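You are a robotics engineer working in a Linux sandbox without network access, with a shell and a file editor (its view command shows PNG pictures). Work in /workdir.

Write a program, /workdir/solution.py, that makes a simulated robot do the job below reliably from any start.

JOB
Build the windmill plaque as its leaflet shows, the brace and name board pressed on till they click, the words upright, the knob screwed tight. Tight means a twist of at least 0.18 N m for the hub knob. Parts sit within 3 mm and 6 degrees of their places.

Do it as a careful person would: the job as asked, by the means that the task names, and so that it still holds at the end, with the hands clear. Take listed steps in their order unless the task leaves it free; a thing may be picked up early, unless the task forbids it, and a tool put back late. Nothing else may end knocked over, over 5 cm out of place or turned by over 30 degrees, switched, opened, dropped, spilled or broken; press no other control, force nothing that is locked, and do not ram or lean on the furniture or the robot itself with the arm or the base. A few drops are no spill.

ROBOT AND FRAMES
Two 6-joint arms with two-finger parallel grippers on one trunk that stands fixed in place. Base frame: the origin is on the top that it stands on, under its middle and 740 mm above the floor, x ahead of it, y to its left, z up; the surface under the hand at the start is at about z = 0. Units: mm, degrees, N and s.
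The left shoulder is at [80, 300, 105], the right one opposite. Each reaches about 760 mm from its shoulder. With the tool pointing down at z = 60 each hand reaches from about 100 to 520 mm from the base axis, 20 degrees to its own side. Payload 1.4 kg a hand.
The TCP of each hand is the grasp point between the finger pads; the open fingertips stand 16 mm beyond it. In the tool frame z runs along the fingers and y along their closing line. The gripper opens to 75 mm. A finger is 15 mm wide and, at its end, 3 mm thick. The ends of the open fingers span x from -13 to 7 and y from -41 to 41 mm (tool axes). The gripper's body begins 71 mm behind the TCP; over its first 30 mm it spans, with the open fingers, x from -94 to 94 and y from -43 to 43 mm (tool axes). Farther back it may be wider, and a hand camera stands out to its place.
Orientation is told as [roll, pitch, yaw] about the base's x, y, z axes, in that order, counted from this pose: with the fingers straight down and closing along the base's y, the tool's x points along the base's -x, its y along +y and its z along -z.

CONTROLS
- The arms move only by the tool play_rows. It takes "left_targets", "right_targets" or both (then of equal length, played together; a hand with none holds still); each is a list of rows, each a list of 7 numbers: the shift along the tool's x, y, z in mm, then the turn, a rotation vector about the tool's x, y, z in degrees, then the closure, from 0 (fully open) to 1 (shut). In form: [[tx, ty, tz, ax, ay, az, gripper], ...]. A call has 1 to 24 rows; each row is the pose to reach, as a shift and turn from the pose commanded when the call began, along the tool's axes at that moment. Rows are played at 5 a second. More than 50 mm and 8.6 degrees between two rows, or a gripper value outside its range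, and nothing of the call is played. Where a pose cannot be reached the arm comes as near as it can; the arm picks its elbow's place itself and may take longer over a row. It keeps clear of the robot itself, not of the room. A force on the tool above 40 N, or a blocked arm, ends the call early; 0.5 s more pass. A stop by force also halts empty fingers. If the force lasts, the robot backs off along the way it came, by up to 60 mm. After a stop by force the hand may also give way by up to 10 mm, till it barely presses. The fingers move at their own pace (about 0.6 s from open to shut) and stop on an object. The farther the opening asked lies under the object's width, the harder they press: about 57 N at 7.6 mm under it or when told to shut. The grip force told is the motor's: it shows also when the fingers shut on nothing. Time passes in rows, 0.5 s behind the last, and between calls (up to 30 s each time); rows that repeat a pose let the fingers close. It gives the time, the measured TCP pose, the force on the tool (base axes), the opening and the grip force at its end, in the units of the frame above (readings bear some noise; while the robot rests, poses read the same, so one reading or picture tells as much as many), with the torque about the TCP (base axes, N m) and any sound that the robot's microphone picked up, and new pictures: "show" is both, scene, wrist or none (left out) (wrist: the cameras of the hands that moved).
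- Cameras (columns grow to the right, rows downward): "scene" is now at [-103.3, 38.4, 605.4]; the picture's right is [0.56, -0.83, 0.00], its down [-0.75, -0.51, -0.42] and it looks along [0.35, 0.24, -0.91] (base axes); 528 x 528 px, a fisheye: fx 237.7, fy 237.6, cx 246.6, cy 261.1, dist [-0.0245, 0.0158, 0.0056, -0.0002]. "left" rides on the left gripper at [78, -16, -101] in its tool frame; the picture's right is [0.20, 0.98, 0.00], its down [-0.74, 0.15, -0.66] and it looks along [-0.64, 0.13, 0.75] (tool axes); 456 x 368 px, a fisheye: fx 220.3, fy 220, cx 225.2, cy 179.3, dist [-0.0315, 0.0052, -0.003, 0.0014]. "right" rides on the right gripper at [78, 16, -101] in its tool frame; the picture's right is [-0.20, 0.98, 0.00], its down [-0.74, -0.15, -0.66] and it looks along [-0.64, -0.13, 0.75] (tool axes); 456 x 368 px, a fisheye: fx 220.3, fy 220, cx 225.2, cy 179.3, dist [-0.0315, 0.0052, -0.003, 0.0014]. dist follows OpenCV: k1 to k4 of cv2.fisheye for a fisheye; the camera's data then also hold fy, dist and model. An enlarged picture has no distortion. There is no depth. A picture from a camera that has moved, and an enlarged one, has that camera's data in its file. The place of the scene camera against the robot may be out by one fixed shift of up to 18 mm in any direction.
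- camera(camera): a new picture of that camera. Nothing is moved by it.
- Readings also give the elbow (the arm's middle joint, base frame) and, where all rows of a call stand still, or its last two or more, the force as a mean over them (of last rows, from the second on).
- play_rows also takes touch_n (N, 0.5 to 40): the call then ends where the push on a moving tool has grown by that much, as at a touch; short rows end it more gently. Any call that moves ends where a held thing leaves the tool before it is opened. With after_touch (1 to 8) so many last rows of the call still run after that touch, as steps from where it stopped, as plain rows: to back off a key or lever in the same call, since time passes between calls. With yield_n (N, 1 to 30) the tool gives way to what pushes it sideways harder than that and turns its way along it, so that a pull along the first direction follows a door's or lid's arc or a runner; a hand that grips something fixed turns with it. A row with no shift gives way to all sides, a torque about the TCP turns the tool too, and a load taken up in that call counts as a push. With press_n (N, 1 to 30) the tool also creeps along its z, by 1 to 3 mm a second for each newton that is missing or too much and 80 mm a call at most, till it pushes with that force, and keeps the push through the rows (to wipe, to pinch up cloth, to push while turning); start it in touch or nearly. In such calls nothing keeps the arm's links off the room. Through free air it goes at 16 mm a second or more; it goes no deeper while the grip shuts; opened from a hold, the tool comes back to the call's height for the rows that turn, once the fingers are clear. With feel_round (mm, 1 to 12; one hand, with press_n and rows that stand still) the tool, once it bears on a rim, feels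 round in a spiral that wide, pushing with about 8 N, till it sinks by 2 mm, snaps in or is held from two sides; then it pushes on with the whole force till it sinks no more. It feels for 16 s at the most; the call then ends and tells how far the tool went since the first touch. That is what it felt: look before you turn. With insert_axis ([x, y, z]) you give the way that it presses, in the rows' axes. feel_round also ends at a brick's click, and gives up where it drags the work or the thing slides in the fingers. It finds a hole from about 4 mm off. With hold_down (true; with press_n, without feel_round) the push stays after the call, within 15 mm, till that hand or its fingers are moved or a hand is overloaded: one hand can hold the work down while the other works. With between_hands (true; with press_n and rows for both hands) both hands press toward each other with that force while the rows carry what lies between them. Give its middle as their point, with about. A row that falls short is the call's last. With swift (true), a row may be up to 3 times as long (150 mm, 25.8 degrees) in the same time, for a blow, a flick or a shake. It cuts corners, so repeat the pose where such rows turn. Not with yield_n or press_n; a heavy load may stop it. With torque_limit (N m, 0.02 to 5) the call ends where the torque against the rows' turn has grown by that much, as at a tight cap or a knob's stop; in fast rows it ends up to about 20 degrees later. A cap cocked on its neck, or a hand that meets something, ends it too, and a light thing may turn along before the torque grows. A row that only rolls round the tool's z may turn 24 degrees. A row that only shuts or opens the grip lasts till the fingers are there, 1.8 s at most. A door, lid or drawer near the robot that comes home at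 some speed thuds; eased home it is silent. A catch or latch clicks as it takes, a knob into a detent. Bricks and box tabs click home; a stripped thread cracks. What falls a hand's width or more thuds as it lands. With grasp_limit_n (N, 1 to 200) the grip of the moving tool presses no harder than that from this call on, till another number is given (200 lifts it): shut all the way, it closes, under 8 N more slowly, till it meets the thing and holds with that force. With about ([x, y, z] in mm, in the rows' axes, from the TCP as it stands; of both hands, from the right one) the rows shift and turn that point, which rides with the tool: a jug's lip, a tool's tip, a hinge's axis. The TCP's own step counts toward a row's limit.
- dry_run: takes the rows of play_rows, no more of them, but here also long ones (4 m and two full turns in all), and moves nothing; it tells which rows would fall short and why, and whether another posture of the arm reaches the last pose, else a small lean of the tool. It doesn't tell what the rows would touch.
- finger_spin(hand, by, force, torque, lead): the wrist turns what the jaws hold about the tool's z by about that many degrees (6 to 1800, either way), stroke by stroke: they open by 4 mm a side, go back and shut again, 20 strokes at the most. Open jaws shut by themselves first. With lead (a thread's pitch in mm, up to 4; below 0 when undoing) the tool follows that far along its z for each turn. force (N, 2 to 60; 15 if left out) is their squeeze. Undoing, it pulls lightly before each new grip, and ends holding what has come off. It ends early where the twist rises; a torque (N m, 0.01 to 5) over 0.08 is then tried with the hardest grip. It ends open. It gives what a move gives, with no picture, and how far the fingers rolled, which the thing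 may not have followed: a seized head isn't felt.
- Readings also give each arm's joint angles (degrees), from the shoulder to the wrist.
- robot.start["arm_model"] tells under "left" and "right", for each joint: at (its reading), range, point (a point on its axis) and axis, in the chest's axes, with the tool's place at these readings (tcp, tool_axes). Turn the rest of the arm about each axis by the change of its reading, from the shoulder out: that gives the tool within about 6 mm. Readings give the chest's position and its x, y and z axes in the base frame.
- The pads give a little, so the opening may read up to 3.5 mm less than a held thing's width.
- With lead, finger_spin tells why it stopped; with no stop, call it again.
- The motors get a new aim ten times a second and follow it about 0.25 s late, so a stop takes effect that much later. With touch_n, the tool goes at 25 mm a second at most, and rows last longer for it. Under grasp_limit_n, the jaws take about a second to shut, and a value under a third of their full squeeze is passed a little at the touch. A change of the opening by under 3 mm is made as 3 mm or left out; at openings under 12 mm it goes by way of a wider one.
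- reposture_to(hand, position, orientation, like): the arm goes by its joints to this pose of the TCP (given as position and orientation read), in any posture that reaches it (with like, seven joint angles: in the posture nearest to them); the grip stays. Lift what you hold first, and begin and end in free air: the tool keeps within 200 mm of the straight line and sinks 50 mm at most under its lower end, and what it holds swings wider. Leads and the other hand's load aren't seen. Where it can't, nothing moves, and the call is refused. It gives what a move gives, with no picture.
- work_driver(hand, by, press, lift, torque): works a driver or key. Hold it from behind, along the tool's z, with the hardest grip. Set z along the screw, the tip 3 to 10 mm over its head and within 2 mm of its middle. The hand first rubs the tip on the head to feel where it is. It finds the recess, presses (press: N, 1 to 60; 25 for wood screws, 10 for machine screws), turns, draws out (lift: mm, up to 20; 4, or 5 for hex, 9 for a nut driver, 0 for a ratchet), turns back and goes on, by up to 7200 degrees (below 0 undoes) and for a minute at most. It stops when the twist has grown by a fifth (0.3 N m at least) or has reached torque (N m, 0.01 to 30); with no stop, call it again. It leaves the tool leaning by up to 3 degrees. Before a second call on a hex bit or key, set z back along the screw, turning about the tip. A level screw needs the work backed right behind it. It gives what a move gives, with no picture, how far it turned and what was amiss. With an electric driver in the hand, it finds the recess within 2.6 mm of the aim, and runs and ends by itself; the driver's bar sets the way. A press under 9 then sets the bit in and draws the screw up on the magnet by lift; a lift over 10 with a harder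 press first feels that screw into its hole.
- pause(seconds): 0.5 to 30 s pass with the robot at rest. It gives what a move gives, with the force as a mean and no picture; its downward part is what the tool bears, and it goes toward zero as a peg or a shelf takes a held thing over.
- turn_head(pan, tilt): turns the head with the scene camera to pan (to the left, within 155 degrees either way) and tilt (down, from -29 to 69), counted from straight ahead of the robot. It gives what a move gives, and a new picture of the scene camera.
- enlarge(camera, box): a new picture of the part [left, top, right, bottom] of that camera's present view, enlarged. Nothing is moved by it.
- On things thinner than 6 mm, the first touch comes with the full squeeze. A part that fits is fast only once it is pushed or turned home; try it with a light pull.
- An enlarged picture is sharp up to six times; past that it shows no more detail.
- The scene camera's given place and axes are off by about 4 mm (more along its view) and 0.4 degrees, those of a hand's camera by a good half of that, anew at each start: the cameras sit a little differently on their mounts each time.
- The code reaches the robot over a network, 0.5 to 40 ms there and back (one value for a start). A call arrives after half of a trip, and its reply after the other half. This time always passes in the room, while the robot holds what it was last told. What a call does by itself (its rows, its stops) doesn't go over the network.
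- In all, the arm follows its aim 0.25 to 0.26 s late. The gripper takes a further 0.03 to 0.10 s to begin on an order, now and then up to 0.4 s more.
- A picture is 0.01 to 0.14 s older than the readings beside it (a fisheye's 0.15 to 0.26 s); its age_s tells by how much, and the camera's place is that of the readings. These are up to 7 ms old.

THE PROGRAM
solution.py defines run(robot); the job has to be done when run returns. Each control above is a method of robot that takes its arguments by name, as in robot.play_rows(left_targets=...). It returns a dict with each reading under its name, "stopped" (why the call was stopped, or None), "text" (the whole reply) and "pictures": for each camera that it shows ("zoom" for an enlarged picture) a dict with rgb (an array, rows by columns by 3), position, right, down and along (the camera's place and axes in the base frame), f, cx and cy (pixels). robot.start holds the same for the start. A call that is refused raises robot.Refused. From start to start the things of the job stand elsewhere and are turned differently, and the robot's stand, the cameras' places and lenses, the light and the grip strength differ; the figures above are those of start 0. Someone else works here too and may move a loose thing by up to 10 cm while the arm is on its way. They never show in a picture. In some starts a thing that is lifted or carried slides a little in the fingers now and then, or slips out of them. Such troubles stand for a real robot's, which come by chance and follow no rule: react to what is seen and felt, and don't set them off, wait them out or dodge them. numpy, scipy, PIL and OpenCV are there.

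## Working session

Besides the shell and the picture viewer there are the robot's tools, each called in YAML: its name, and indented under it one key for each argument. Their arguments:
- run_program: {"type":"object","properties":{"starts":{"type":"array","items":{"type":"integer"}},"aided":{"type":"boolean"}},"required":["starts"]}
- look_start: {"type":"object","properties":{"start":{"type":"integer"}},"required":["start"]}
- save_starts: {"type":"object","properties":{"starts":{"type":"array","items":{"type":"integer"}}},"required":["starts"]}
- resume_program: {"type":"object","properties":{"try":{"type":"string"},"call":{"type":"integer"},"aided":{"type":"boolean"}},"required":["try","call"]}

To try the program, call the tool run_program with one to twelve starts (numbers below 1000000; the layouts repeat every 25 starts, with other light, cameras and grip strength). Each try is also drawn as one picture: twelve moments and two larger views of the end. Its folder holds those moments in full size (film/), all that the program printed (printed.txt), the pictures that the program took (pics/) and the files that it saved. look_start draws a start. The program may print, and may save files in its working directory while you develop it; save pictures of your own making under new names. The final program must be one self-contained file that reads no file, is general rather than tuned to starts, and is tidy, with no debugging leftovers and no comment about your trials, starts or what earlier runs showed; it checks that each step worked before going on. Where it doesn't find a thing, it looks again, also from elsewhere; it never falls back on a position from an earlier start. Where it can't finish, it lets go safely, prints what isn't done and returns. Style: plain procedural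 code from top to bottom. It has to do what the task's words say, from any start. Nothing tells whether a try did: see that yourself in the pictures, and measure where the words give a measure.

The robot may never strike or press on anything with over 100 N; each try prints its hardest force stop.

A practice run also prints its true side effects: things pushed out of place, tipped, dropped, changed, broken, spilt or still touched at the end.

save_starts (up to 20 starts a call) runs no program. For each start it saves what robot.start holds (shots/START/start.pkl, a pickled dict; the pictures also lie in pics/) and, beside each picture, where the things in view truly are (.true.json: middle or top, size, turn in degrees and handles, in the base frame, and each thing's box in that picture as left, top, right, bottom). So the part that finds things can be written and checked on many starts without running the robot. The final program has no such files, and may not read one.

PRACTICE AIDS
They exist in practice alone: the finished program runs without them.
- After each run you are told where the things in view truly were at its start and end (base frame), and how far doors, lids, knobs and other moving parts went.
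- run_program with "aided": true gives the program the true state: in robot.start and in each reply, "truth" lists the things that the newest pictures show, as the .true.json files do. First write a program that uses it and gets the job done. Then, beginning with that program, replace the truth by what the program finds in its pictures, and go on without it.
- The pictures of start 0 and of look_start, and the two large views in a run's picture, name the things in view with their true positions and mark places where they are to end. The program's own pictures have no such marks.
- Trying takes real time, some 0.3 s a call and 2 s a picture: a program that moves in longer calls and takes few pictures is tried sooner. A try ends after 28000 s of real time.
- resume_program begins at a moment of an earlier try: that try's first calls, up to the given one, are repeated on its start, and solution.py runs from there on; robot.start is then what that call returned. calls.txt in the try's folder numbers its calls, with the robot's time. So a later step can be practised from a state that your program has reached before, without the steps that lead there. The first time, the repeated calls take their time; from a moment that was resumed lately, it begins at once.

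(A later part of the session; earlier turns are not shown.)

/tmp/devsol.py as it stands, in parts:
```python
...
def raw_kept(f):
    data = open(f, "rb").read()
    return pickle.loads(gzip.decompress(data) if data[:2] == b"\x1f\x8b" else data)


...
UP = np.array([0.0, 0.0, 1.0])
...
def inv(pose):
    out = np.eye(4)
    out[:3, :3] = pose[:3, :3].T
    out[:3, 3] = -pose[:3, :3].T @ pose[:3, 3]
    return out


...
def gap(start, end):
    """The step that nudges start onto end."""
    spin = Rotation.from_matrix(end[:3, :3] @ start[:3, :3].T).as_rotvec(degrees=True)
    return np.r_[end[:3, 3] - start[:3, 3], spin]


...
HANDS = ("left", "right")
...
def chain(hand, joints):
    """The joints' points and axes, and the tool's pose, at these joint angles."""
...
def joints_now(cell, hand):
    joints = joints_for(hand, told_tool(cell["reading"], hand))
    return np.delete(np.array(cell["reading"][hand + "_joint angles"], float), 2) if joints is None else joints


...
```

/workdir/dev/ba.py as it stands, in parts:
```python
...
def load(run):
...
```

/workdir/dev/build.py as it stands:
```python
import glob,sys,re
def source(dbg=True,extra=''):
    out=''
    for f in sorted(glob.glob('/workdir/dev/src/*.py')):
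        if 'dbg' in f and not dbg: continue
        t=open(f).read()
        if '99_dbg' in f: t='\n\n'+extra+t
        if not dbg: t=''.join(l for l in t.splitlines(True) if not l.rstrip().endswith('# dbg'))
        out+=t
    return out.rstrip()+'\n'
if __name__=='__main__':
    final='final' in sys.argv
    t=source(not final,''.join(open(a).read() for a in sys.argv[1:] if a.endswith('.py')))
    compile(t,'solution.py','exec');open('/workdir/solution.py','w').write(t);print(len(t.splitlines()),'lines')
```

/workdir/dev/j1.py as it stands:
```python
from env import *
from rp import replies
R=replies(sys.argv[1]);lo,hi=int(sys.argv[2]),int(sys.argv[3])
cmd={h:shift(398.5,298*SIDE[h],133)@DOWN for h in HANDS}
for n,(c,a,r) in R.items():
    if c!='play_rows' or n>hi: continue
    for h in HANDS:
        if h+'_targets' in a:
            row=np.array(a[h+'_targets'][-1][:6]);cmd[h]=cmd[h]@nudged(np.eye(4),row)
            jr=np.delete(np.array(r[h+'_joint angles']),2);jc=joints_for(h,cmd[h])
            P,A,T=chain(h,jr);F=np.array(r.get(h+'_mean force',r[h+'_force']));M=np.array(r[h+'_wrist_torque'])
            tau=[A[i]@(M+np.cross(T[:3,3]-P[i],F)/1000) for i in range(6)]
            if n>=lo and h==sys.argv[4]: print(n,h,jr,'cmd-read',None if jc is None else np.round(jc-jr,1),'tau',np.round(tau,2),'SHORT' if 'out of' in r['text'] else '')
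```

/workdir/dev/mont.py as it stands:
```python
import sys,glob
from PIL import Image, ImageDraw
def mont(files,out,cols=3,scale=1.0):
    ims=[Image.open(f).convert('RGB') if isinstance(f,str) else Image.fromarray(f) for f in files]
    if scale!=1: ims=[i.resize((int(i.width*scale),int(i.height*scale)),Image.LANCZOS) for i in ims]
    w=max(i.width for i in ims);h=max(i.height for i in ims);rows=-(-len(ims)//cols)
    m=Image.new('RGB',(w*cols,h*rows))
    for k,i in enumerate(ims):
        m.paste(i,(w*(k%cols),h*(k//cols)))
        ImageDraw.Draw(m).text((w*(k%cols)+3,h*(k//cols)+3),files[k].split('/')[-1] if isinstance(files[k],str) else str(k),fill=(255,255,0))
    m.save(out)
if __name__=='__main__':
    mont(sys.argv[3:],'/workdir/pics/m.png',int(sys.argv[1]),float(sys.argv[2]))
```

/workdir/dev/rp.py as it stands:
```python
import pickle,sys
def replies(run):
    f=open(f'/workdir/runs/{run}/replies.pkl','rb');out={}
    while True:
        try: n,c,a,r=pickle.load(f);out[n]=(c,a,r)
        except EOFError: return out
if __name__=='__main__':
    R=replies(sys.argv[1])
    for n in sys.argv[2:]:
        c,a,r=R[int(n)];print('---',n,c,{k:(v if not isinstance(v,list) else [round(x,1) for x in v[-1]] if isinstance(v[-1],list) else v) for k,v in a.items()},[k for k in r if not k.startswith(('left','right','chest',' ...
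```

```bash
cd /workdir/dev; . ./rc; sed -i 's/except EOFError: return out/except (EOFError,pickle.UnpicklingError): return out/' rp.py; python3 - <<'E'
from rp import replies
R=replies('022_start5')
print(R[47][2]['text'])
for n,(c,a,r) in R.items():
    if c=='dry_run' and 'body' in r['text']: print({k:v for k,v in r.items()});break
E
./lg 022_start2 0 3000 'plan|TROUBLE|verify|hunt|gone' | cut -c1-120 | grep -v "475.66" | tail -70; ./lg 022_start2 0 12 'fitted|guess' | grep -i silver
```

```text
t: 47.0
left_position: [243.2, 348.4, 159.1]
left_orientation: [0.2, -0.6, 15.1]
left_force: [1.3, 0.2, -0.4]
left_wrist_torque: [0.02, -0.01, 0.02]
left_width: 75.1
left_grasp_force: 0.0
left_joint angles: [-14.7, -8.5, 0.0, 104.6, 83.3, 90.2, 0.4]
left_elbow: [42.2, 295.1, 365.9]
right_position: [385.1, 47.1, 118.9]
right_orientation: [9.6, -8.1, -1.7]
right_force: [-3.4, -3.3, -5.6]
right_wrist_torque: [0.66, -0.74, 0.01]
right_width: 75.1
right_grasp_force: 0.1
right_joint angles: [42.7, 46.8, 0.0, 39.8, 80.9, 88.7, 43.9]
right_elbow: [215.8, -156.0, 286.1]
right hand out of reach, approached as far as the arm can: row 6 (row 6: joint 4 at its end (1 is at the shoulder); short by 10.0 mm and 1.0 degrees)
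right joints allow a turn about the tool's z of: [70.0, 0.0]
chest position: [-0.1, 0.0, 105.1]
chest axes: [[1.0, 0.0, 0.0], [0.0, 1.0, 0.0], [0.0, 0.0, 1.0]]
head pan, tilt: [-10.6, 60.0]
{'stopped': None, 'text': "right hand would fall short: row 5 (row 5: the arm would meet the robot's body; short by 50.0 mm and 0.0 degrees; no clear posture reaches the last pose from here; it does with the tool turned by [2.0, 15.0, 0.0] degrees about the base axes)", 'right hand would fall short': "row 5 (row 5: the arm would meet the robot's body; short by 50.0 mm and 0.0 degrees; no clear posture reaches the last pose from here; it does with the tool turned by [2.0, 15.0, 0.0] degrees about the base axes)"}
[24] plan leg [6.1, 6.3] [437. 79.4 8.98] left direct
[34] plan leg [5.9, -0.2] [435.86 79.73 9.02] left direct
[66] verify leg 178 0.90 [0.27 0.23 0.17 0.94 0.11 0.05]
[67] plan leg [7.5] [436.36 33.7 8.99] right direct
[73] plan leg [1.5] [436.5 33.82 9. ] right direct
[104] verify leg 136 0.92 [0.44 -0.55 0.3 -0.41 -0.2 -0.38]
[104] plan brace [3.5] [310.66 72.48 8.97] left direct
[108] plan brace [-2.5] [310.77 71.67 8.97] left direct
[144] verify brace 192 0.87 [0.29 -0.43 0.01 0.05 -0.21 0.04]
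[162] plan name board [25.5, 16.7] [212. 199.91 9. ] left relay
[185] plan name board [17.1, 12.6] [211.78 199.82 9. ] left relay
[205] plan name board [-6.9] [280. 60. 9.] right direct
[211] plan name board [-12.9] [280.1 60.61 8.96] right direct
[215] TROUBLE the name board is not where it was seen
[218] plan name board [4.0] [333.52 52.9 8.94] left direct
[223] plan name board [-1.5] [333.75 53.46 9. ] left direct
[259] verify name board 262 0.94 [0.13 -0.5 -0.08 -0.25 0.29 0.04]
[259] plan wheel [17.8, 28.7] [471.87 259.92 9.01] left direct
[262] plan wheel [5.6] [471.86 260.56 9.14] left direct
[300] verify wheel 1096 0.80 [0.01 0.22 0.92 -0.09 -0.04 -0.27]
[301] plan red sail [3.7, 3.8] [215.72 -331.35 9. ] right direct
[308] plan red sail [3.7, 4.2, -2.3] [215.96 -331.71 9.03] right direct
[338] verify red sail 277 0.94 [0.31 1.82 0.14 0.15 0.44 -2.38]
[339] plan red sail [3.7, 4.7] [404.22 -322.24 9. ] right direct
[343] plan red sail [4.7, -2.3] [404.04 -322. 8.96] right direct
[428] verify red sail 242 0.95 [0.25 -0.17 -0.19 0.16 0.25 -0.13]
[445] plan red sail [21.6, 23.8] [202.36 -451.83 9.01] right direct
[450] plan red sail [6.3, 15.4] [329.64 -524.14 9. ] right direct
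[456] plan red sail [16.2, 0.4] [329.81 -524.01 9. ] right direct
[490] verify red sail 237 0.94 [0.4 -0.37 -0.13 -0.44 -0.36 -0.33]
[507] plan red sail [inf, 17.8] [202.54 -451.94 9.04] right relay
[529] plan red sail [-3.2] [250. 60. 9.] right direct
[534] plan red sail [-9.2] [251.57 59.78 8.99] right direct
[567] verify red sail 212 0.91 [-0.7 -1.04 0.29 -0.26 -0.51 -1.23]
[567] plan silver sail [2.9, 3.2] [490.46 -320.23 8.97] right direct
[570] plan silver sail [3.2, -3.1] [490.82 -320.63 9.02] right direct
[601] verify silver sail 241 0.73 [-0.36 0.08 -0.28 -0.22 -0.29 -0.55]
[601] plan silver sail [3.7] [421.49 -432.07 8.98] right direct
[604] plan silver sail [3.8, -2.5] [421.62 -432.3 8.95] right direct
[644] verify silver sail 240 0.80 [-0.45 0.26 -0.42 -0.1 0.39 -0.58]
[644] plan silver sail [3.9] [526.75 -471.46 8.91] right direct
[647] plan silver sail [-2.1] [527.23 -471.49 9.03] right direct
[680] verify silver sail 206 0.80 [0.42 -1.29 -0.03 -0.19 0.04 -1.79]
[680] hunt silver sail [557. -52.34 9. ] 5.74
[756] TROUBLE no silver sail is to be found
[833] TROUBLE no silver sail is to be found
[910] TROUBLE no silver sail is to be found
[987] TROUBLE no silver sail is to be found
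[1064] TROUBLE no silver sail is to be found
[1141] TROUBLE no silver sail is to be found
[1218] TROUBLE no silver sail is to be found
[1295] TROUBLE no silver sail is to be found
[1372] TROUBLE no silver sail is to be found
[1449] TROUBLE no silver sail is to be found
[1526] TROUBLE no silver sail is to be found
[1603] TROUBLE no silver sail is to be found
[7] guess silver sail [572. -77.84] 0.12 0.17
[7] guess silver sail [513.5 -355.34] 0.75 1.0
[7] fitted silver sail [512.1 -355.48 8.99] 150.29 0.05 25 0.41 0.7560638 0.99978733 1653.047
[7] guess silver sail [494. -320.84] 0.75 0.99
[7] fitted silver sail [491.83 -320.48 8.97] -87.29 0.04 28 0.55 0.7476377 0.9810972 2343.2048
[7] guess silver sail [320. -325.34] 0.15 0.3
[7] guess silver sail [492.5 -322.34] 0.22 0.45
[7] guess silver sail [321.5 -323.84] 0.18 0.29
[7] guess silver sail [572. -82.34] 0.12 0.17
[7] guess silver sail [239. 289.66] 0.65 1.0
[7] fitted silver sail [241.17 287.71 9. ] -139.15 0.01 29 0.31 0.65555906 1.0 1416.237
[12] guess silver sail [573.5 45.16] 0.11 0.17
```

```bash
cd /workdir/dev; . ./rc; cat > j2.py <<'E'
from env import *
from rp import replies
for run in sys.argv[1:]:
    R=replies(run)
    for h in HANDS:
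        J=np.array([np.delete(np.array(r[h+'_joint angles']),2) for n,(c,a,r) in R.items() if c=='play_rows' and h+'_targets' in a])
        if len(J)==0: continue
        o=np.argsort(-J[:,3])[:3]
        fs=sorted(glob.glob(f'../runs/{run}/keep/*advance*'))
        e=raw_kept(fs[min(len(fs)-1,6)])[0][0]['arms'][h]['error'][:6] if fs else None
        print(run,h,'err',e,'max j4',[tuple(np.round(J[i,1:4]).astype(int).tolist()) for i in o])
E
python3 j2.py 022_start5 022_start2 022_start1 022_start7 019_start5 019_start7 019_start1 019_start2;  python3 j1.py 022_start5 20 60 right | cut -c1-170; python3 -c "
import pickle;s=pickle.load(open('/workdir/shots/5/start.pkl','rb'));print([(j['at'],j['range']) for j in s['arm_model']['right']['joints']] if 'joints' in s['arm_model']['right'] else s['arm_model']['right'])"
```

```text
022_start5 left err [-0.    0.24  0.32  0.31  0.28 -0.15] max j4 [(40, 50, 88), (40, 49, 88), (42, 50, 87)]
022_start5 right err [-0.86  2.48 -2.97  6.1   0.64 -3.12] max j4 [(-34, 122, 88), (-34, 121, 88), (-36, 123, 88)]
022_start2 left err [-0.16  1.39 -1.06  0.93  0.55  1.27] max j4 [(14, 80, 85), (14, 80, 84), (-8, 104, 84)]
022_start2 right err [-0.36  0.55 -0.52 -1.73 -0.85 -1.7 ] max j4 [(32, 64, 87), (48, 47, 87), (31, 62, 86)]
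022_start1 left err [ 0.35  0.4   0.48  0.72 -0.45  0.59] max j4 [(46, 34, 87), (44, 39, 84), (44, 39, 84)]
022_start1 right err [ 0.64 -1.1   0.88 -1.33 -0.63 -0.77] max j4 [(44, 42, 87), (37, 59, 86), (44, 42, 86)]
022_start7 left err [-0.74  0.2   0.18 -0.79 -1.37 -2.72] max j4 [(-8, 104, 84), (-8, 103, 84), (-8, 104, 84)]
022_start7 right err [ 0.93  0.65  0.63  2.33  3.31 -1.73] max j4 [(-37, 125, 88), (-37, 125, 88), (-34, 123, 88)]
019_start5 left err [-0.36  1.03 -0.43  0.62 -0.22 -0.42] max j4 [(57, 31, 88), (57, 31, 88), (57, 31, 88)]
019_start5 right err [ 0.09  1.32  0.76  2.68  0.51 -2.3 ] max j4 [(-7, 104, 84), (-8, 104, 84), (36, 56, 82)]
019_start7 left err [-0.68  0.29  0.1  -0.77 -1.34 -2.73] max j4 [(-7, 103, 84), (-8, 104, 84), (-8, 104, 84)]
019_start7 right err [ 0.11  1.28  1.28  1.09  2.64 -2.58] max j4 [(-33, 124, 84), (-8, 104, 84), (-7, 104, 84)]
29 right [42.6 55.  32.5 78.  89.7 43.2] cmd-read [ 0.2  1.3 -2.6  8.1 -0.2  0.4] tau [ 0.35  1.46  1.71  1.2   0.08 -0.3 ] 
42 right [42.7 55.5 30.1 77.4 89.5 43.8] cmd-read None tau [ 0.19  1.99  2.29  1.62  0.2  -0.5 ] SHORT
43 right [42.6 51.3 41.2 80.6 88.7 43.8] cmd-read [ 0.2  1.7 -4.3 10.9 -0.7  0.4] tau [-0.4   0.32 -0.06 -0.62  0.22 -0.07] 
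46 right [42.6 51.3 41.5 80.6 88.7 43.8] cmd-read [ 0.2  1.7 -4.6 10.9 -0.7  0.4] tau [-0.01 -0.31 -0.38 -0.57  0.06 -0.04] 
47 right [42.7 46.8 39.8 80.9 88.7 43.9] cmd-read None tau [ 0.12  1.48  1.26  0.27  0.19 -0.22] SHORT
53 right [34.4 38.9 49.  82.2 89.2 36.9] cmd-read [-45.3 -41.4  33.7  23.    6.6 -37.3] tau [-0.5   0.11 -1.   -1.73  0.22  0.07] SHORT
{'at': [0.24, 24.81, 0.0, 72.85, 81.82, 89.82, 0.34], 'range': [[-148.0, 173.0], [-88.0, 118.0], [0.0, 0.0], [2.0, 175.0], [-88.0, 88.0], [2.0, 178.0], [-118.0, 118.0]], 'point': [[60.0, -300.0, -40.9], [80.0, -299.9, 0.0], [80.0, -299.9, 0.0], [190.8, -299.4, 239.7], [441.6, -298.4, 266.5], [481.8, -298.2, 192.8], [442.6, -298.3, 157.2]], 'axis': [[0.0, 0.0, 1.0], [-0.0042, 1.0, 0.0], [0.0, 0.0, 0.0], [-0.0042, 1.0, 0.0], [-0.0042, 1.0, 0.0], [-1.0, -0.0042, -0.0092], [0.0091, 0.0032, -1.0]], 'slides': [False, False, False, False, False, False, False], 'tcp': [399.8, -297.8, 25.8], 'tool_axes': [[-1.0, 0.0017, -0.0091], [0.0017, 1.0, 0.0032], [0.0091, 0.0032, -1.0]]}Traceback (most recent call last):
  File "/workdir/dev/j2.py", line 10, in <module>
    e=raw_kept(fs[min(len(fs)-1,6)])[0][0]['arms'][h]['error'][:6] if fs else None
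      ~~~~~~~~^^^^^^^^^^^^^^^^^^^^^^
  File "/tmp/devsol.py", line 63, in raw_kept
    return pickle.loads(gzip.decompress(data) if data[:2] == b"\x1f\x8b" else data)
           ~~~~~~~~~~~~^^^^^^^^^^^^^^^^^^^^^^^^^^^^^^^^^^^^^^^^^^^^^^^^^^^^^^^^^^^^
EOFError: Ran out of input
```

```bash
cd /workdir/dev; . ./rc; python3 j1.py 022_start5 0 41 right | cut -c1-170; python3 j1.py 019_start5 0 140 right | cut -c1-130 | awk 'NR%3==1'; ./lg 022_start5 0 47 'camera|lag|plan|finger|exam'; ls ../runs/022_start5/film; head -50 ../runs/022_start5/calls.txt | tail -25 | cut -c1-100
```

```text
2 right [-10.   -7.6 103.9  83.8  89.9  -0.1] cmd-read [ 0.1  0.1 -1.   1.3  0.4  0.1] tau [ 0.12 -0.09 -0.71 -0.46 -0.1   0.02] 
15 right [31.   0.  93.6 71.6 90.2  0.3] cmd-read [ 0.1  0.2 -1.   1.  -0.1 -0.1] tau [ 0.09  0.36  0.99  0.66 -0.07  0.05] 
29 right [42.6 55.  32.5 78.  89.7 43.2] cmd-read [ 0.2  1.3 -2.6  8.1 -0.2  0.4] tau [ 0.35  1.46  1.71  1.2   0.08 -0.3 ] 
2 right [-10.   -7.4 103.7  84.   89.9  -0.2] cmd-read [ 0.1 -0.1 -0.8  1.1  0.4  0.2] tau [ 0.09 -0.08 -0.55 -0.33 -0.08  0.02] 
[1] lag left [0.77 -0.98 0.3 0.17 -0.26 0.1 ] 9
[2] lag right [0.69 -0.01 -0.9 0.12 0.08 0.1 ] 8
[9] lag left [-1.65 1.76 2.5 -0.28 0.44 -0.07] 22
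[11] fingers left 0.79 [-2.47 -0.66 -0.27 0.31 -0.14 -0.24]
[12] camera left [-0.91 -9.27 -3.84 1.31 -0.01 -0.37] plaque 226 0.92
[14] lag left [-0.13 -0.68 -0.9 0.35 -0.53 0.1 ] 22
[15] lag right [-0.31 -0.21 0.21 -0.13 0.04 -0.29] 10
[17] fingers right 0.81 [-2.01 -2.34 0.37 -0.06 -0.11 0.18]
[18] camera right [8.19 -22.5 3.61 -3.44 3.79 2.15] plaque 212 0.98
[28] plan leg [6.7, 6.0] [430.64 23.7 8.99] right direct
[29] lag right [18.05 16.61 2.8 4.13 -4.72 0.41] 11
[31] camera right [-3.3 -4.2 -12.21 -2.6 2.02 -0.04] plaque 209 0.90
[31] examined leg [428.99 23.67 8.99] 1.10 0.01 262 0.83 [0.02 -0.01 0.04 0. 0.01 0. ]
[41] plan leg [6.6, 0.4] [428.99 23.67 8.99] right direct
[42] lag right [19.92 16.22 -5.21 3.53 -4.74 -0.04] 3
[43] lag right [-16.23 -14.52 3. -2.76 3.25 0.05] 4
[46] lag right [-0.8 -0.5 -1.3 -0.19 0.2 -0.01] 3
[47] lag right [6.94 8.43 -20.53 -0.42 0.2 0. ] 8
00_0s.png
01_28s.png
02_57s.png
03_80s.png
04_107s.png
05_135s.png
06_182s.png
07_231s.png
08_293s.png
09_373s.png
10_487s.png
11_593s.png
26 36.0 s dry_run
27 36.0 s dry_run
28 36.1 s dry_run
29 38.8 s play_rows
30 38.9 s camera
31 38.9 s enlarge
32 41.3 s dry_run
33 41.3 s dry_run
34 41.3 s dry_run
35 41.3 s dry_run
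36 41.4 s dry_run
37 41.4 s dry_run
38 41.4 s dry_run
39 41.4 s dry_run
40 41.4 s dry_run
41 41.5 s dry_run
42 42.2 s play_rows
43 43.5 s play_rows
44 43.5 s camera
45 43.6 s enlarge
46 45.3 s play_rows
47 47.0 s play_rows
48 47.1 s dry_run
49 47.2 s dry_run
50 47.3 s dry_run
```

```bash
cd /workdir/dev; . ./rc; cat > j3.py <<'E'
from env import *
# pitch error against posture
for run in sys.argv[1:]:
    rows={h:[] for h in HANDS}
    for f in sorted(glob.glob(f'../runs/{run}/keep/*')):
        if not any(k in f for k in('see_load','verify','examine','notice')): continue
        try: a,_=raw_kept(f)
        except Exception: continue
        cell,shot=a[:2]
        if 'hand' not in shot: continue
        h=shot['hand'];arm=cell['arms'][h];j=joints_now(cell,h)
        tool=shot['pose']@inv(arm['mount']);told=chain(h,j)[2];g=gap(told,tool)
        P,A,T=chain(h,j);rad=np.cross(A[1],UP)
        rows[h].append([int(os.path.basename(f)[:4]),*j,g[3:]@A[1],g[3:]@rad,g[5],g[:3]@rad,g[:3]@A[1],g[2]])
    for h in HANDS:
        print(run,h,'call j1..j6 | pitch sway yaw | radial side z')
        last=None
        for r in rows[h]:
            r=np.array(r)
            if last is None or np.abs(r[1:7]-last[1:7]).max()>12: print(' ',' '.join('%5.0f'%x for x in r[:7]),'|',' '.join('%5.1f'%x for x in r[7:]));last=r
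E
python3 j3.py 022_start5 022_start2 | head -90
```

```text
022_start5 left call j1..j6 | pitch sway yaw | radial side z
     12    57    19    78    54    89     0 |   1.1   0.7  -0.4   6.4  -5.9  -5.9
     57    31    43    53    84    89    33 |   0.9   0.2  -0.0   4.1  -7.9  -2.6
    138    34    46    63    71    90    32 |   0.7  -0.1  -0.3   4.3  -7.9  -2.5
    147    60    43    54    83    90    45 |   1.3   0.3  -0.2   7.4  -4.1  -4.7
    276    20    -5   118    70   101   108 |   0.9  -0.6   0.1   2.6 -12.4  -0.9
    282    19    -6   125    56    79   -73 |   0.2  -0.3  -0.1   2.8  -8.6  -0.7
    292    70    38    60    69    86   -19 |   1.1   0.4  -0.1   7.7  -1.2  -7.1
    324     6    -4   120    32    99    15 |   0.7  -0.1  -0.6  -1.3 -11.7  -2.3
    332     3     9   116    31    96    14 |   0.6  -0.2  -0.4  -1.3 -11.8  -0.9
    337    52    49    30    74    84   -14 |   1.1   0.5  -0.5   6.7  -5.8  -6.5
    357    52    49    46    62    83   -14 |   1.1   0.5  -0.2   6.7  -3.2  -6.2
    363    52    49    33    74    83   -14 |   1.0   0.5  -0.5   6.7  -5.1  -6.1
022_start5 right call j1..j6 | pitch sway yaw | radial side z
     18    31    -0    94    72    90     0 |   5.0  -1.0   2.1 -11.2 -21.3  -4.6
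     31    43    55    32    78    90    43 |   8.2  -1.5   2.1 -27.3 -24.4 -24.5
    116    42    51    45    80    89    44 |   4.3  -0.7   2.1 -11.6 -24.4  -1.4
    187    50    59    31    77    99    52 |   6.5  -1.0   2.4 -26.6 -23.1 -14.8
    200    41   -17   129    51    95    27 |   5.4  -0.9   2.3 -15.1 -23.2  -5.6
    230    62    54    33    81    89   -30 |   5.3  -1.2   2.3 -22.9 -26.7  -9.0
    235    62    49    50    81    89   -30 |   5.3  -0.7   2.2 -21.9 -27.0  -2.9
    244    51     3   109    62    89   -37 |   5.2  -0.7   2.2 -17.0 -25.3  -2.1
    368    -6     9   104    61    90    91 |   5.2   0.0   2.0  -0.7  -9.8  -5.4
    381    25    34    62    78    90    28 |   5.2  -0.6   2.3  -9.3 -20.3  -2.4
    405   -22   -28   119    84    90     4 |   5.1  -0.1   2.3   1.7  -5.5   0.1
    413    -5   -39   141    73   102    91 |   5.4  -0.2   2.2  -1.3  -8.6  -4.4
    425   -28   -37   140    71    90    68 |   5.0  -0.1   2.2   0.3  -1.0  -3.9
022_start2 left call j1..j6 | pitch sway yaw | radial side z
     12    56    19    79    53    90     0 |   1.3   0.4   1.2   3.7   3.3  -5.3
     28    29    40    61    78    89    28 |   0.9   0.3   1.4   6.3   1.1  -1.6
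     42    30    39    73    66    90    28 |   0.9   0.3   1.6   6.8   3.3  -1.4
     47    61    42    55    82    89    45 |   1.4   0.6   1.4   4.5   6.1  -5.1
    108    42    10   103    57    81   -43 |   0.9   0.8   1.5   4.6   4.7  -1.7
    121    64    43    52    73    84   -26 |   1.4   1.0   1.4   1.0   6.9  -6.3
    165    29   -12   127    65    89    19 |   0.9   0.3   1.4   6.2  -0.1   0.4
    193    29    -9   136    52    90    19 |   0.8   0.2   1.7   6.9   1.4   0.4
    198    56    10   108    61    89   -96 |   0.6   0.5   1.7   4.5   7.8  -2.3
    222    43    18    92    67   101    76 |   0.8   0.0   1.4   6.2   2.7  -2.3
    228    43    21    95    66    78  -104 |   0.4   0.5   1.6   5.9   6.7  -2.1
    237    70    38    60    70    85   -20 |   1.4   0.6   1.5   1.4   7.6  -7.2
    262     9     7   110    32    97    12 |   0.6  -0.7   1.3   5.5  -0.7  -1.2
    271     7    19   105    32    96    11 |   0.6  -0.6   1.4   5.8  -1.5  -0.8
    276    52    47    34    72    84   -15 |   1.4   0.4   1.3   3.6   4.3  -6.4
    294    52    47    49    60    83   -15 |   1.4   0.5   1.4   3.6   6.7  -5.7
    686   -45     5    92    83    90    -2 |   1.0  -0.4   1.3   1.1  -6.3   0.2
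    689   -66    -8   104    82    91    -2 |   1.1  -0.5   1.4  -1.1  -6.6   0.1
    691   -39    12    83    84    90    -2 |   0.9  -0.6   1.4   2.1  -6.9   0.6
    694   -60    -5   102    83    91    -3 |   1.0  -0.6   1.4  -0.3  -7.5   0.4
    696   -37    13    81    84    91    -2 |   0.8  -0.6   1.5   2.4  -7.1   0.7
    699   -58    -4   101    83    91    -3 |   1.0  -0.7   1.4  -0.3  -8.0   0.6
    701   -38    13    83    83    91    -2 |   0.8  -0.7   1.4   2.3  -7.5   0.8
    704   -58    -4   101    82    91    -2 |   0.9  -0.7   1.4  -0.1  -8.2   0.6
    706   -38    13    82    84    91    -3 |   0.7  -0.7   1.5   2.6  -7.5   0.9
    709   -58    -4   101    83    91    -2 |   0.9  -0.8   1.4   0.0  -8.6   0.8
    711   -37    14    82    84    91    -2 |   0.7  -0.6   1.5   2.9  -7.3   0.8
    714   -58    -4   101    83    91    -3 |   0.8  -0.8   1.5   0.3  -8.4   0.7
    716   -37    13    82    84    91    -2 |   0.6  -0.6   1.5   3.0  -7.3   0.9
    719   -58    -4   101    83    91    -3 |   0.8  -0.8   1.5   0.4  -8.5   0.8
    721   -37    14    81    84    91    -2 |   0.7  -0.7   1.5   2.7  -7.7   1.1
    724   -58    -5   101    83    91    -3 |   0.9  -0.9   1.4   0.0  -8.8   1.0
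    726   -37    14    80    85    91    -2 |   0.6  -0.6   1.5   2.9  -7.4   1.0
    729   -58    -5   102    82    91    -3 |   0.8  -0.8   1.5   0.3  -8.6   0.9
    731   -38    14    80    84    91    -2 |   0.6  -0.7   1.5   2.8  -7.4   1.0
    734   -57    -4   101    83    91    -3 |   0.8  -0.9   1.5   0.1  -8.8   1.0
    736   -38    13    82    84    91    -2 |   0.6  -0.7   1.5   2.8  -7.7   1.2
    739   -57    -4   101    83    91    -2 |   0.8  -0.9   1.5   0.1  -8.9   1.1
    741   -37    14    81    84    91    -3 |   0.6  -0.7   1.5   2.9  -7.6   1.2
    744   -58    -4   101    82    91    -2 |   0.8  -0.9   1.5   0.3  -8.8   1.1
    746   -37    14    81    84    91    -2 |   0.6  -0.6   1.5   2.7  -7.4   1.1
    749   -58    -4   101    83    91    -3 |   0.8  -0.9   1.5  -0.1  -8.9   1.1
    751   -38    14    82    84    91    -2 |   0.6  -0.7   1.6   2.7  -7.4   1.1
    754   -57    -4   101    82    91    -2 |   0.8  -0.9   1.5  -0.1  -8.9   1.1
    756   -37    14    81    84    91    -2 |   0.6  -0.7   1.5   2.6  -7.5   1.2
    761   -57    -4   100    83    91    -3 |   0.8  -0.9   1.5  -0.0  -8.8   1.1
    763   -37    14    82    83    91    -2 |   0.6  -0.6   1.6   2.9  -7.1   1.1
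    766   -58    -4   101    82    91    -3 |   0.8  -0.9   1.6   0.1  -8.6   1.0
    768   -37    14    80    84    91    -3 |   0.6  -0.7   1.6   2.6  -7.2   1.2
    771   -57    -4   101    82    91    -2 |   0.8  -0.9   1.5   0.1  -8.7   1.2
    773   -37    14    81    84    91    -2 |   0.6  -0.7   1.6   2.7  -7.0   1.2
    776   -58    -4   100    83    91    -3 |   0.8  -0.9   1.6   0.1  -8.5   1.1
    778   -37    13    82    84    91    -2 |   0.6  -0.8   1.5   2.5  -7.3   1.4
    781   -58    -4   101    82    91    -3 |   0.8  -0.9   1.6  -0.0  -8.6   1.2
    783   -37    13    82    84    91    -2 |   0.6  -0.7   1.5   2.5  -7.1   1.4
    786   -57    -3   101    83    91    -2 |   0.8  -0.9   1.5  -0.2  -8.6   1.3
    788   -37    13    82    83    91    -2 |   0.6  -0.7   1.6   2.6  -7.0   1.3
    791   -57    -4   101    83    91    -2 |   0.8  -0.9   1.6   0.1  -8.4   1.2
    793   -37    14    81    84    91    -2 |   0.6  -0.7   1.6   2.6  -6.8   1.3
    796   -58    -4   101    83    91    -3 |   0.7  -0.9   1.6   0.1  -8.3   1.2
    798   -37    14    82    84    91    -2 |   0.6  -0.7   1.6   2.6  -6.8   1.4
    801   -57    -4   101    83    91    -2 |   0.8  -1.0   1.6   0.0  -8.4   1.4Traceback (most recent call last):
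  File "/workdir/dev/j3.py", line 20, in <module>
    if last is None or np.abs(r[1:7]-last[1:7]).max()>12: print(' ',' '.join('%5.0f'%x for x in r[:7]),'|',' '.join('%5.1f'%x for x in r[7:]));last=r
                                                          ~~~~~^^^^^^^^^^^^^^^^^^^^^^^^^^^^^^^^^^^^^^^^^^^^^^^^^^^^^^^^^^^^^^^^^^^^^^^^^^^^^^^
BrokenPipeError: [Errno 32] Broken pipe
```

```bash
cd /workdir/dev; . ./rc; python3 - <<'E'
from rp import replies
R=replies('022_start5')
for n in [29,30,31,42,43,44,45,46,47]+list(range(112,118))+list(range(183,196))+list(range(228,237)):
    c,a,r=R[n]
    if 'right_position' in r and 'left_targets' not in a: print(n,c[:6],r['t'],r['right_position'],r['right_orientation'],r['right_joint angles'][1:5],r['right_force'],r['right_wrist_torque'],len(a.get('right_targets',[])),'SHORT'*('out of' in r['text']))
print(R[30][2].keys())
E
./lg 022_start5 100 240 'lag right|camera right' | cut -c1-100
```

```text
29 play_r 38.8 [412.3, 66.2, 86.5] [10.2, -10.2, -1.5] [55.0, 0.0, 32.5, 78.0] [-9.2, -7.5, -4.9] [0.53, -0.64, 0.03] 11 
42 play_r 42.2 [418.8, 73.8, 94.4] [12.3, -11.9, -2.3] [55.5, 0.0, 30.1, 77.4] [-8.2, -8.2, -6.6] [0.92, -1.07, 0.06] 3 SHORT
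43 play_r 43.5 [383.3, 43.7, 77.5] [5.7, -4.1, -1.3] [51.3, 0.0, 41.2, 80.6] [0.1, -1.1, -2.4] [0.53, -0.57, -0.01] 4 
46 play_r 45.3 [382.5, 43.2, 76.2] [5.5, -3.9, -1.3] [51.3, 0.0, 41.5, 80.6] [-0.2, -0.4, -1.1] [0.48, -0.56, -0.01] 3 
47 play_r 47.0 [385.1, 47.1, 118.9] [9.6, -8.1, -1.7] [46.8, 0.0, 39.8, 80.9] [-3.4, -3.3, -5.6] [0.66, -0.74, 0.01] 8 SHORT
113 play_r 86.0 [415.2, 70.9, 89.2] [11.7, -10.3, -2.3] [55.4, 0.0, 31.5, 77.6] [-9.4, -8.2, -6.6] [0.7, -0.71, 0.02] 4 
114 play_r 87.3 [375.5, 33.9, 60.7] [2.9, -1.6, -1.4] [51.6, 0.0, 44.7, 80.6] [7.7, 6.9, 1.0] [0.07, -0.04, -0.01] 4 
117 play_r 89.4 [416.4, 71.0, 47.0] [8.5, -7.9, -1.7] [60.5, 0.0, 31.1, 76.8] [-8.9, -9.0, -6.5] [0.77, -0.82, 0.02] 5 
184 play_r 172.5 [384.0, 100.8, 88.1] [8.1, -16.5, -5.1] [52.2, 0.0, 37.1, 74.5] [-3.8, -5.5, -1.9] [0.04, 0.01, 0.04] 3 
185 play_r 173.6 [388.2, 102.1, 59.9] [5.3, -14.6, -4.4] [58.8, 0.0, 30.9, 77.4] [-6.2, -8.7, -1.6] [0.04, -0.03, -0.04] 3 
188 play_r 175.2 [392.1, 103.8, 57.8] [5.7, -15.1, -4.6] [59.3, 0.0, 30.5, 76.7] [6.8, 9.3, 1.2] [-0.04, 0.04, 0.0] 2 
189 play_r 176.3 [392.7, 103.6, 42.8] [5.6, -15.1, -4.6] [57.8, 0.0, 36.9, 71.9] [4.6, 6.3, 1.6] [-0.01, 0.01, -0.02] 3 
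190 play_r 177.2 [394.2, 104.1, 42.7] [6.0, -15.2, -4.8] [57.7, 0.0, 37.0, 71.4] [4.3, 5.8, 1.1] [-0.06, 0.03, -0.01] 2 
193 play_r 178.8 [391.3, 101.5, 38.2] [5.6, -15.0, -4.6] [56.2, 0.0, 40.9, 69.5] [-4.4, -4.3, -2.6] [0.01, -0.01, -0.03] 3 
228 play_r 226.2 [309.1, 118.3, 85.4] [-5.0, -10.1, 92.2] [54.5, 0.0, 33.1, 81.2] [-6.1, -10.0, -6.4] [0.83, -0.44, -0.03] 14 
232 play_r 229.8 [292.1, 93.4, 83.6] [-2.2, -5.4, 92.0] [50.4, 0.0, 41.2, 82.6] [2.1, 3.1, -0.5] [0.61, -0.32, 0.01] 4 SHORT
233 play_r 231.1 [280.4, 72.6, 59.0] [0.7, -0.6, 91.9] [48.7, 0.0, 50.4, 80.7] [-2.4, -5.3, -2.0] [0.01, -0.05, -0.03] 3 
236 play_r 233.0 [292.2, 94.8, 49.1] [-2.4, -5.3, 92.1] [49.2, 0.0, 51.3, 73.8] [0.5, 0.7, 1.7] [-0.05, 0.0, 0.02] 5 
dict_keys(['stopped', 'text', 'taken'])
[100] lag right [13.54 13.9 0.45 3.42 -3.61 0. ] 2
[101] lag right [14.98 14.63 1.03 3.66 -3.97 -0.04] 3
[102] lag right [-5.45 -7.17 -0.3 3.03 -3.43 -0.16] 8
[113] lag right [19.21 18.89 2.91 4.66 -4.65 0.02] 4
[114] lag right [-20.77 -18.37 -0.51 -3.81 4.31 -0.02] 4
[116] camera right [5.59 2.98 4.29 1.2 -1.26 -0.32] plaque 228 0.72
[117] lag right [23.38 19.78 2.03 4.83 -5.35 -0.03] 5
[118] lag right [20.98 18.78 0.13 4.25 -5.03 0.11] 2
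[119] lag right [17.58 15.28 0.53 3.67 -4.32 0.03] 2
[120] lag right [20.18 17.68 -1.17 4.06 -4.73 0.08] 2
[121] lag right [18.68 16.95 -0.94 3.85 -4.48 0.16] 3
[122] lag right [-0.69 0.13 -1.02 -0.86 0.38 -0.07] 8
[129] lag right [-1.81 -3.11 4.5 -0.29 0.66 0.2 ] 21
[180] lag right [2.21 -0.74 -1.12 -0.07 -0.02 0.15] 23
[182] camera right [-2.41 -1.42 0.46 -0.02 0.21 0.26] plaque 138 0.88
[184] lag right [0.37 1.6 1.81 0.37 -0.23 -0.01] 3
[185] lag right [-0.41 0.32 -1. 0.1 -0.07 -0.07] 3
[187] camera right [-3.27 -3.12 -5.08 -0.66 0.66 0.17] plaque 124 0.81
[188] lag right [-0.83 -1.59 -0.09 -0.27 0.18 -0.05] 2
[189] lag right [-1.12 -0.91 0.27 -0.36 0.2 -0.07] 3
[190] lag right [0.38 -0.41 0.17 0.02 0.07 -0.17] 2
[192] camera right [1.86 2.37 5.44 0.54 -0.45 0.01] plaque 138 0.82
[193] lag right [0.37 0.58 2.21 0.19 -0.25 -0.03] 3
[195] camera right [0.2 -1. -0.46 0.04 -0.04 -0.12] plaque 138 0.82
[196] lag right [0.24 0.68 1.24 0.3 -0.38 -0.07] 3
[197] lag right [1.23 -0.08 -1.06 -0.12 0.16 -0.04] 5
[198] lag right [-1.84 -0.33 0.71 -0.14 -0.37 -0.19] 19
[200] camera right [-4.4 -6.2 -14.8 0.45 -0.08 0.11] plaque 218 0.93
[201] lag right [0.35 -0.54 -0.75 0.15 0.24 0.28] 3
[203] camera right [-0.55 -0.17 -0.54 -0.02 -0.17 -0.02] plaque 194 0.94
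[204] lag right [-0.3 0.32 0.19 0.28 -0.04 0.32] 2
[205] lag right [2.45 0.42 1.43 0.24 -0.2 0.7 ] 20
[206] lag right [2.46 0.53 3.02 0.36 -0.79 0.7 ] 20
[207] lag right [3.55 0.77 3.83 0.32 -0.23 -0.28] 4
[208] lag right [1.47 1.46 -0.74 -0. -0. 0.1 ] 4
[209] lag right [1.79 1.31 -0.69 0.32 -0.23 -0.18] 2
[211] camera right [0.24 -0.45 -0.25 0.05 -0. -0.1 ] plaque 201 0.95
[212] lag right [0.48 0.02 -0.35 0.09 0.29 -0.1 ] 2
[213] lag right [-0.07 -0.39 -0.71 -0.18 0.28 0.43] 20
[214] lag right [-0.26 0.03 -0.63 -0.28 0.26 0.5 ] 20
[215] lag right [-0.08 0.17 -0.31 -0.21 0.32 -0.08] 4
[216] lag right [0.16 -0.19 0.54 -0.21 0.32 -0.08] 3
[217] lag right [-0.11 -0.16 0.18 -0.31 0.3 -0.11] 3
[218] lag right [0.02 -0.42 2.11 -0.19 0.23 -0.18] 3
[220] camera right [0.09 0.05 0.26 0.07 -0.09 0.07] plaque 185 0.94
[221] lag right [0.6 0.4 0.4 -0. 0. 0. ] 2
[222] lag right [0.3 0.1 0. -0.12 0.08 -0.03] 3
[223] lag right [0.19 0.36 -0.81 -0.02 -0.02 0.1 ] 4
[224] lag right [0.56 -0.97 -0.95 0.05 -0.02 0.03] 3
[226] camera right [-0.21 -0.06 -1.74 0. -0.03 -0.2 ] plaque 315 0.91
[228] lag right [13.48 23.32 -0.82 5.48 -2.78 0.1 ] 14
[230] camera right [2.79 -0.24 -0. 0.04 -0.37 0.08] plaque 15 0.88
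[232] lag right [0.04 -0.34 0.15 0.42 -0.25 0.08] 4
[233] lag right [-11.49 -20.77 0.75 -4.47 2.49 0.13] 3
[235] camera right [0.49 -0.55 1.35 -0.08 -0.15 -0.22] plaque 77 0.99
[236] lag right [1.17 0.57 2.36 0.31 -0.47 -0.04] 5
[237] lag right [0.71 0.2 0.77 -0. -0.28 -0.12] 3
[239] camera right [0.11 -0.88 0.46 -0.11 0.08 -0.03] plaque 61 1.00
[240] lag right [0.47 0.9 1.5 0.2 -0.24 0.03] 3
```

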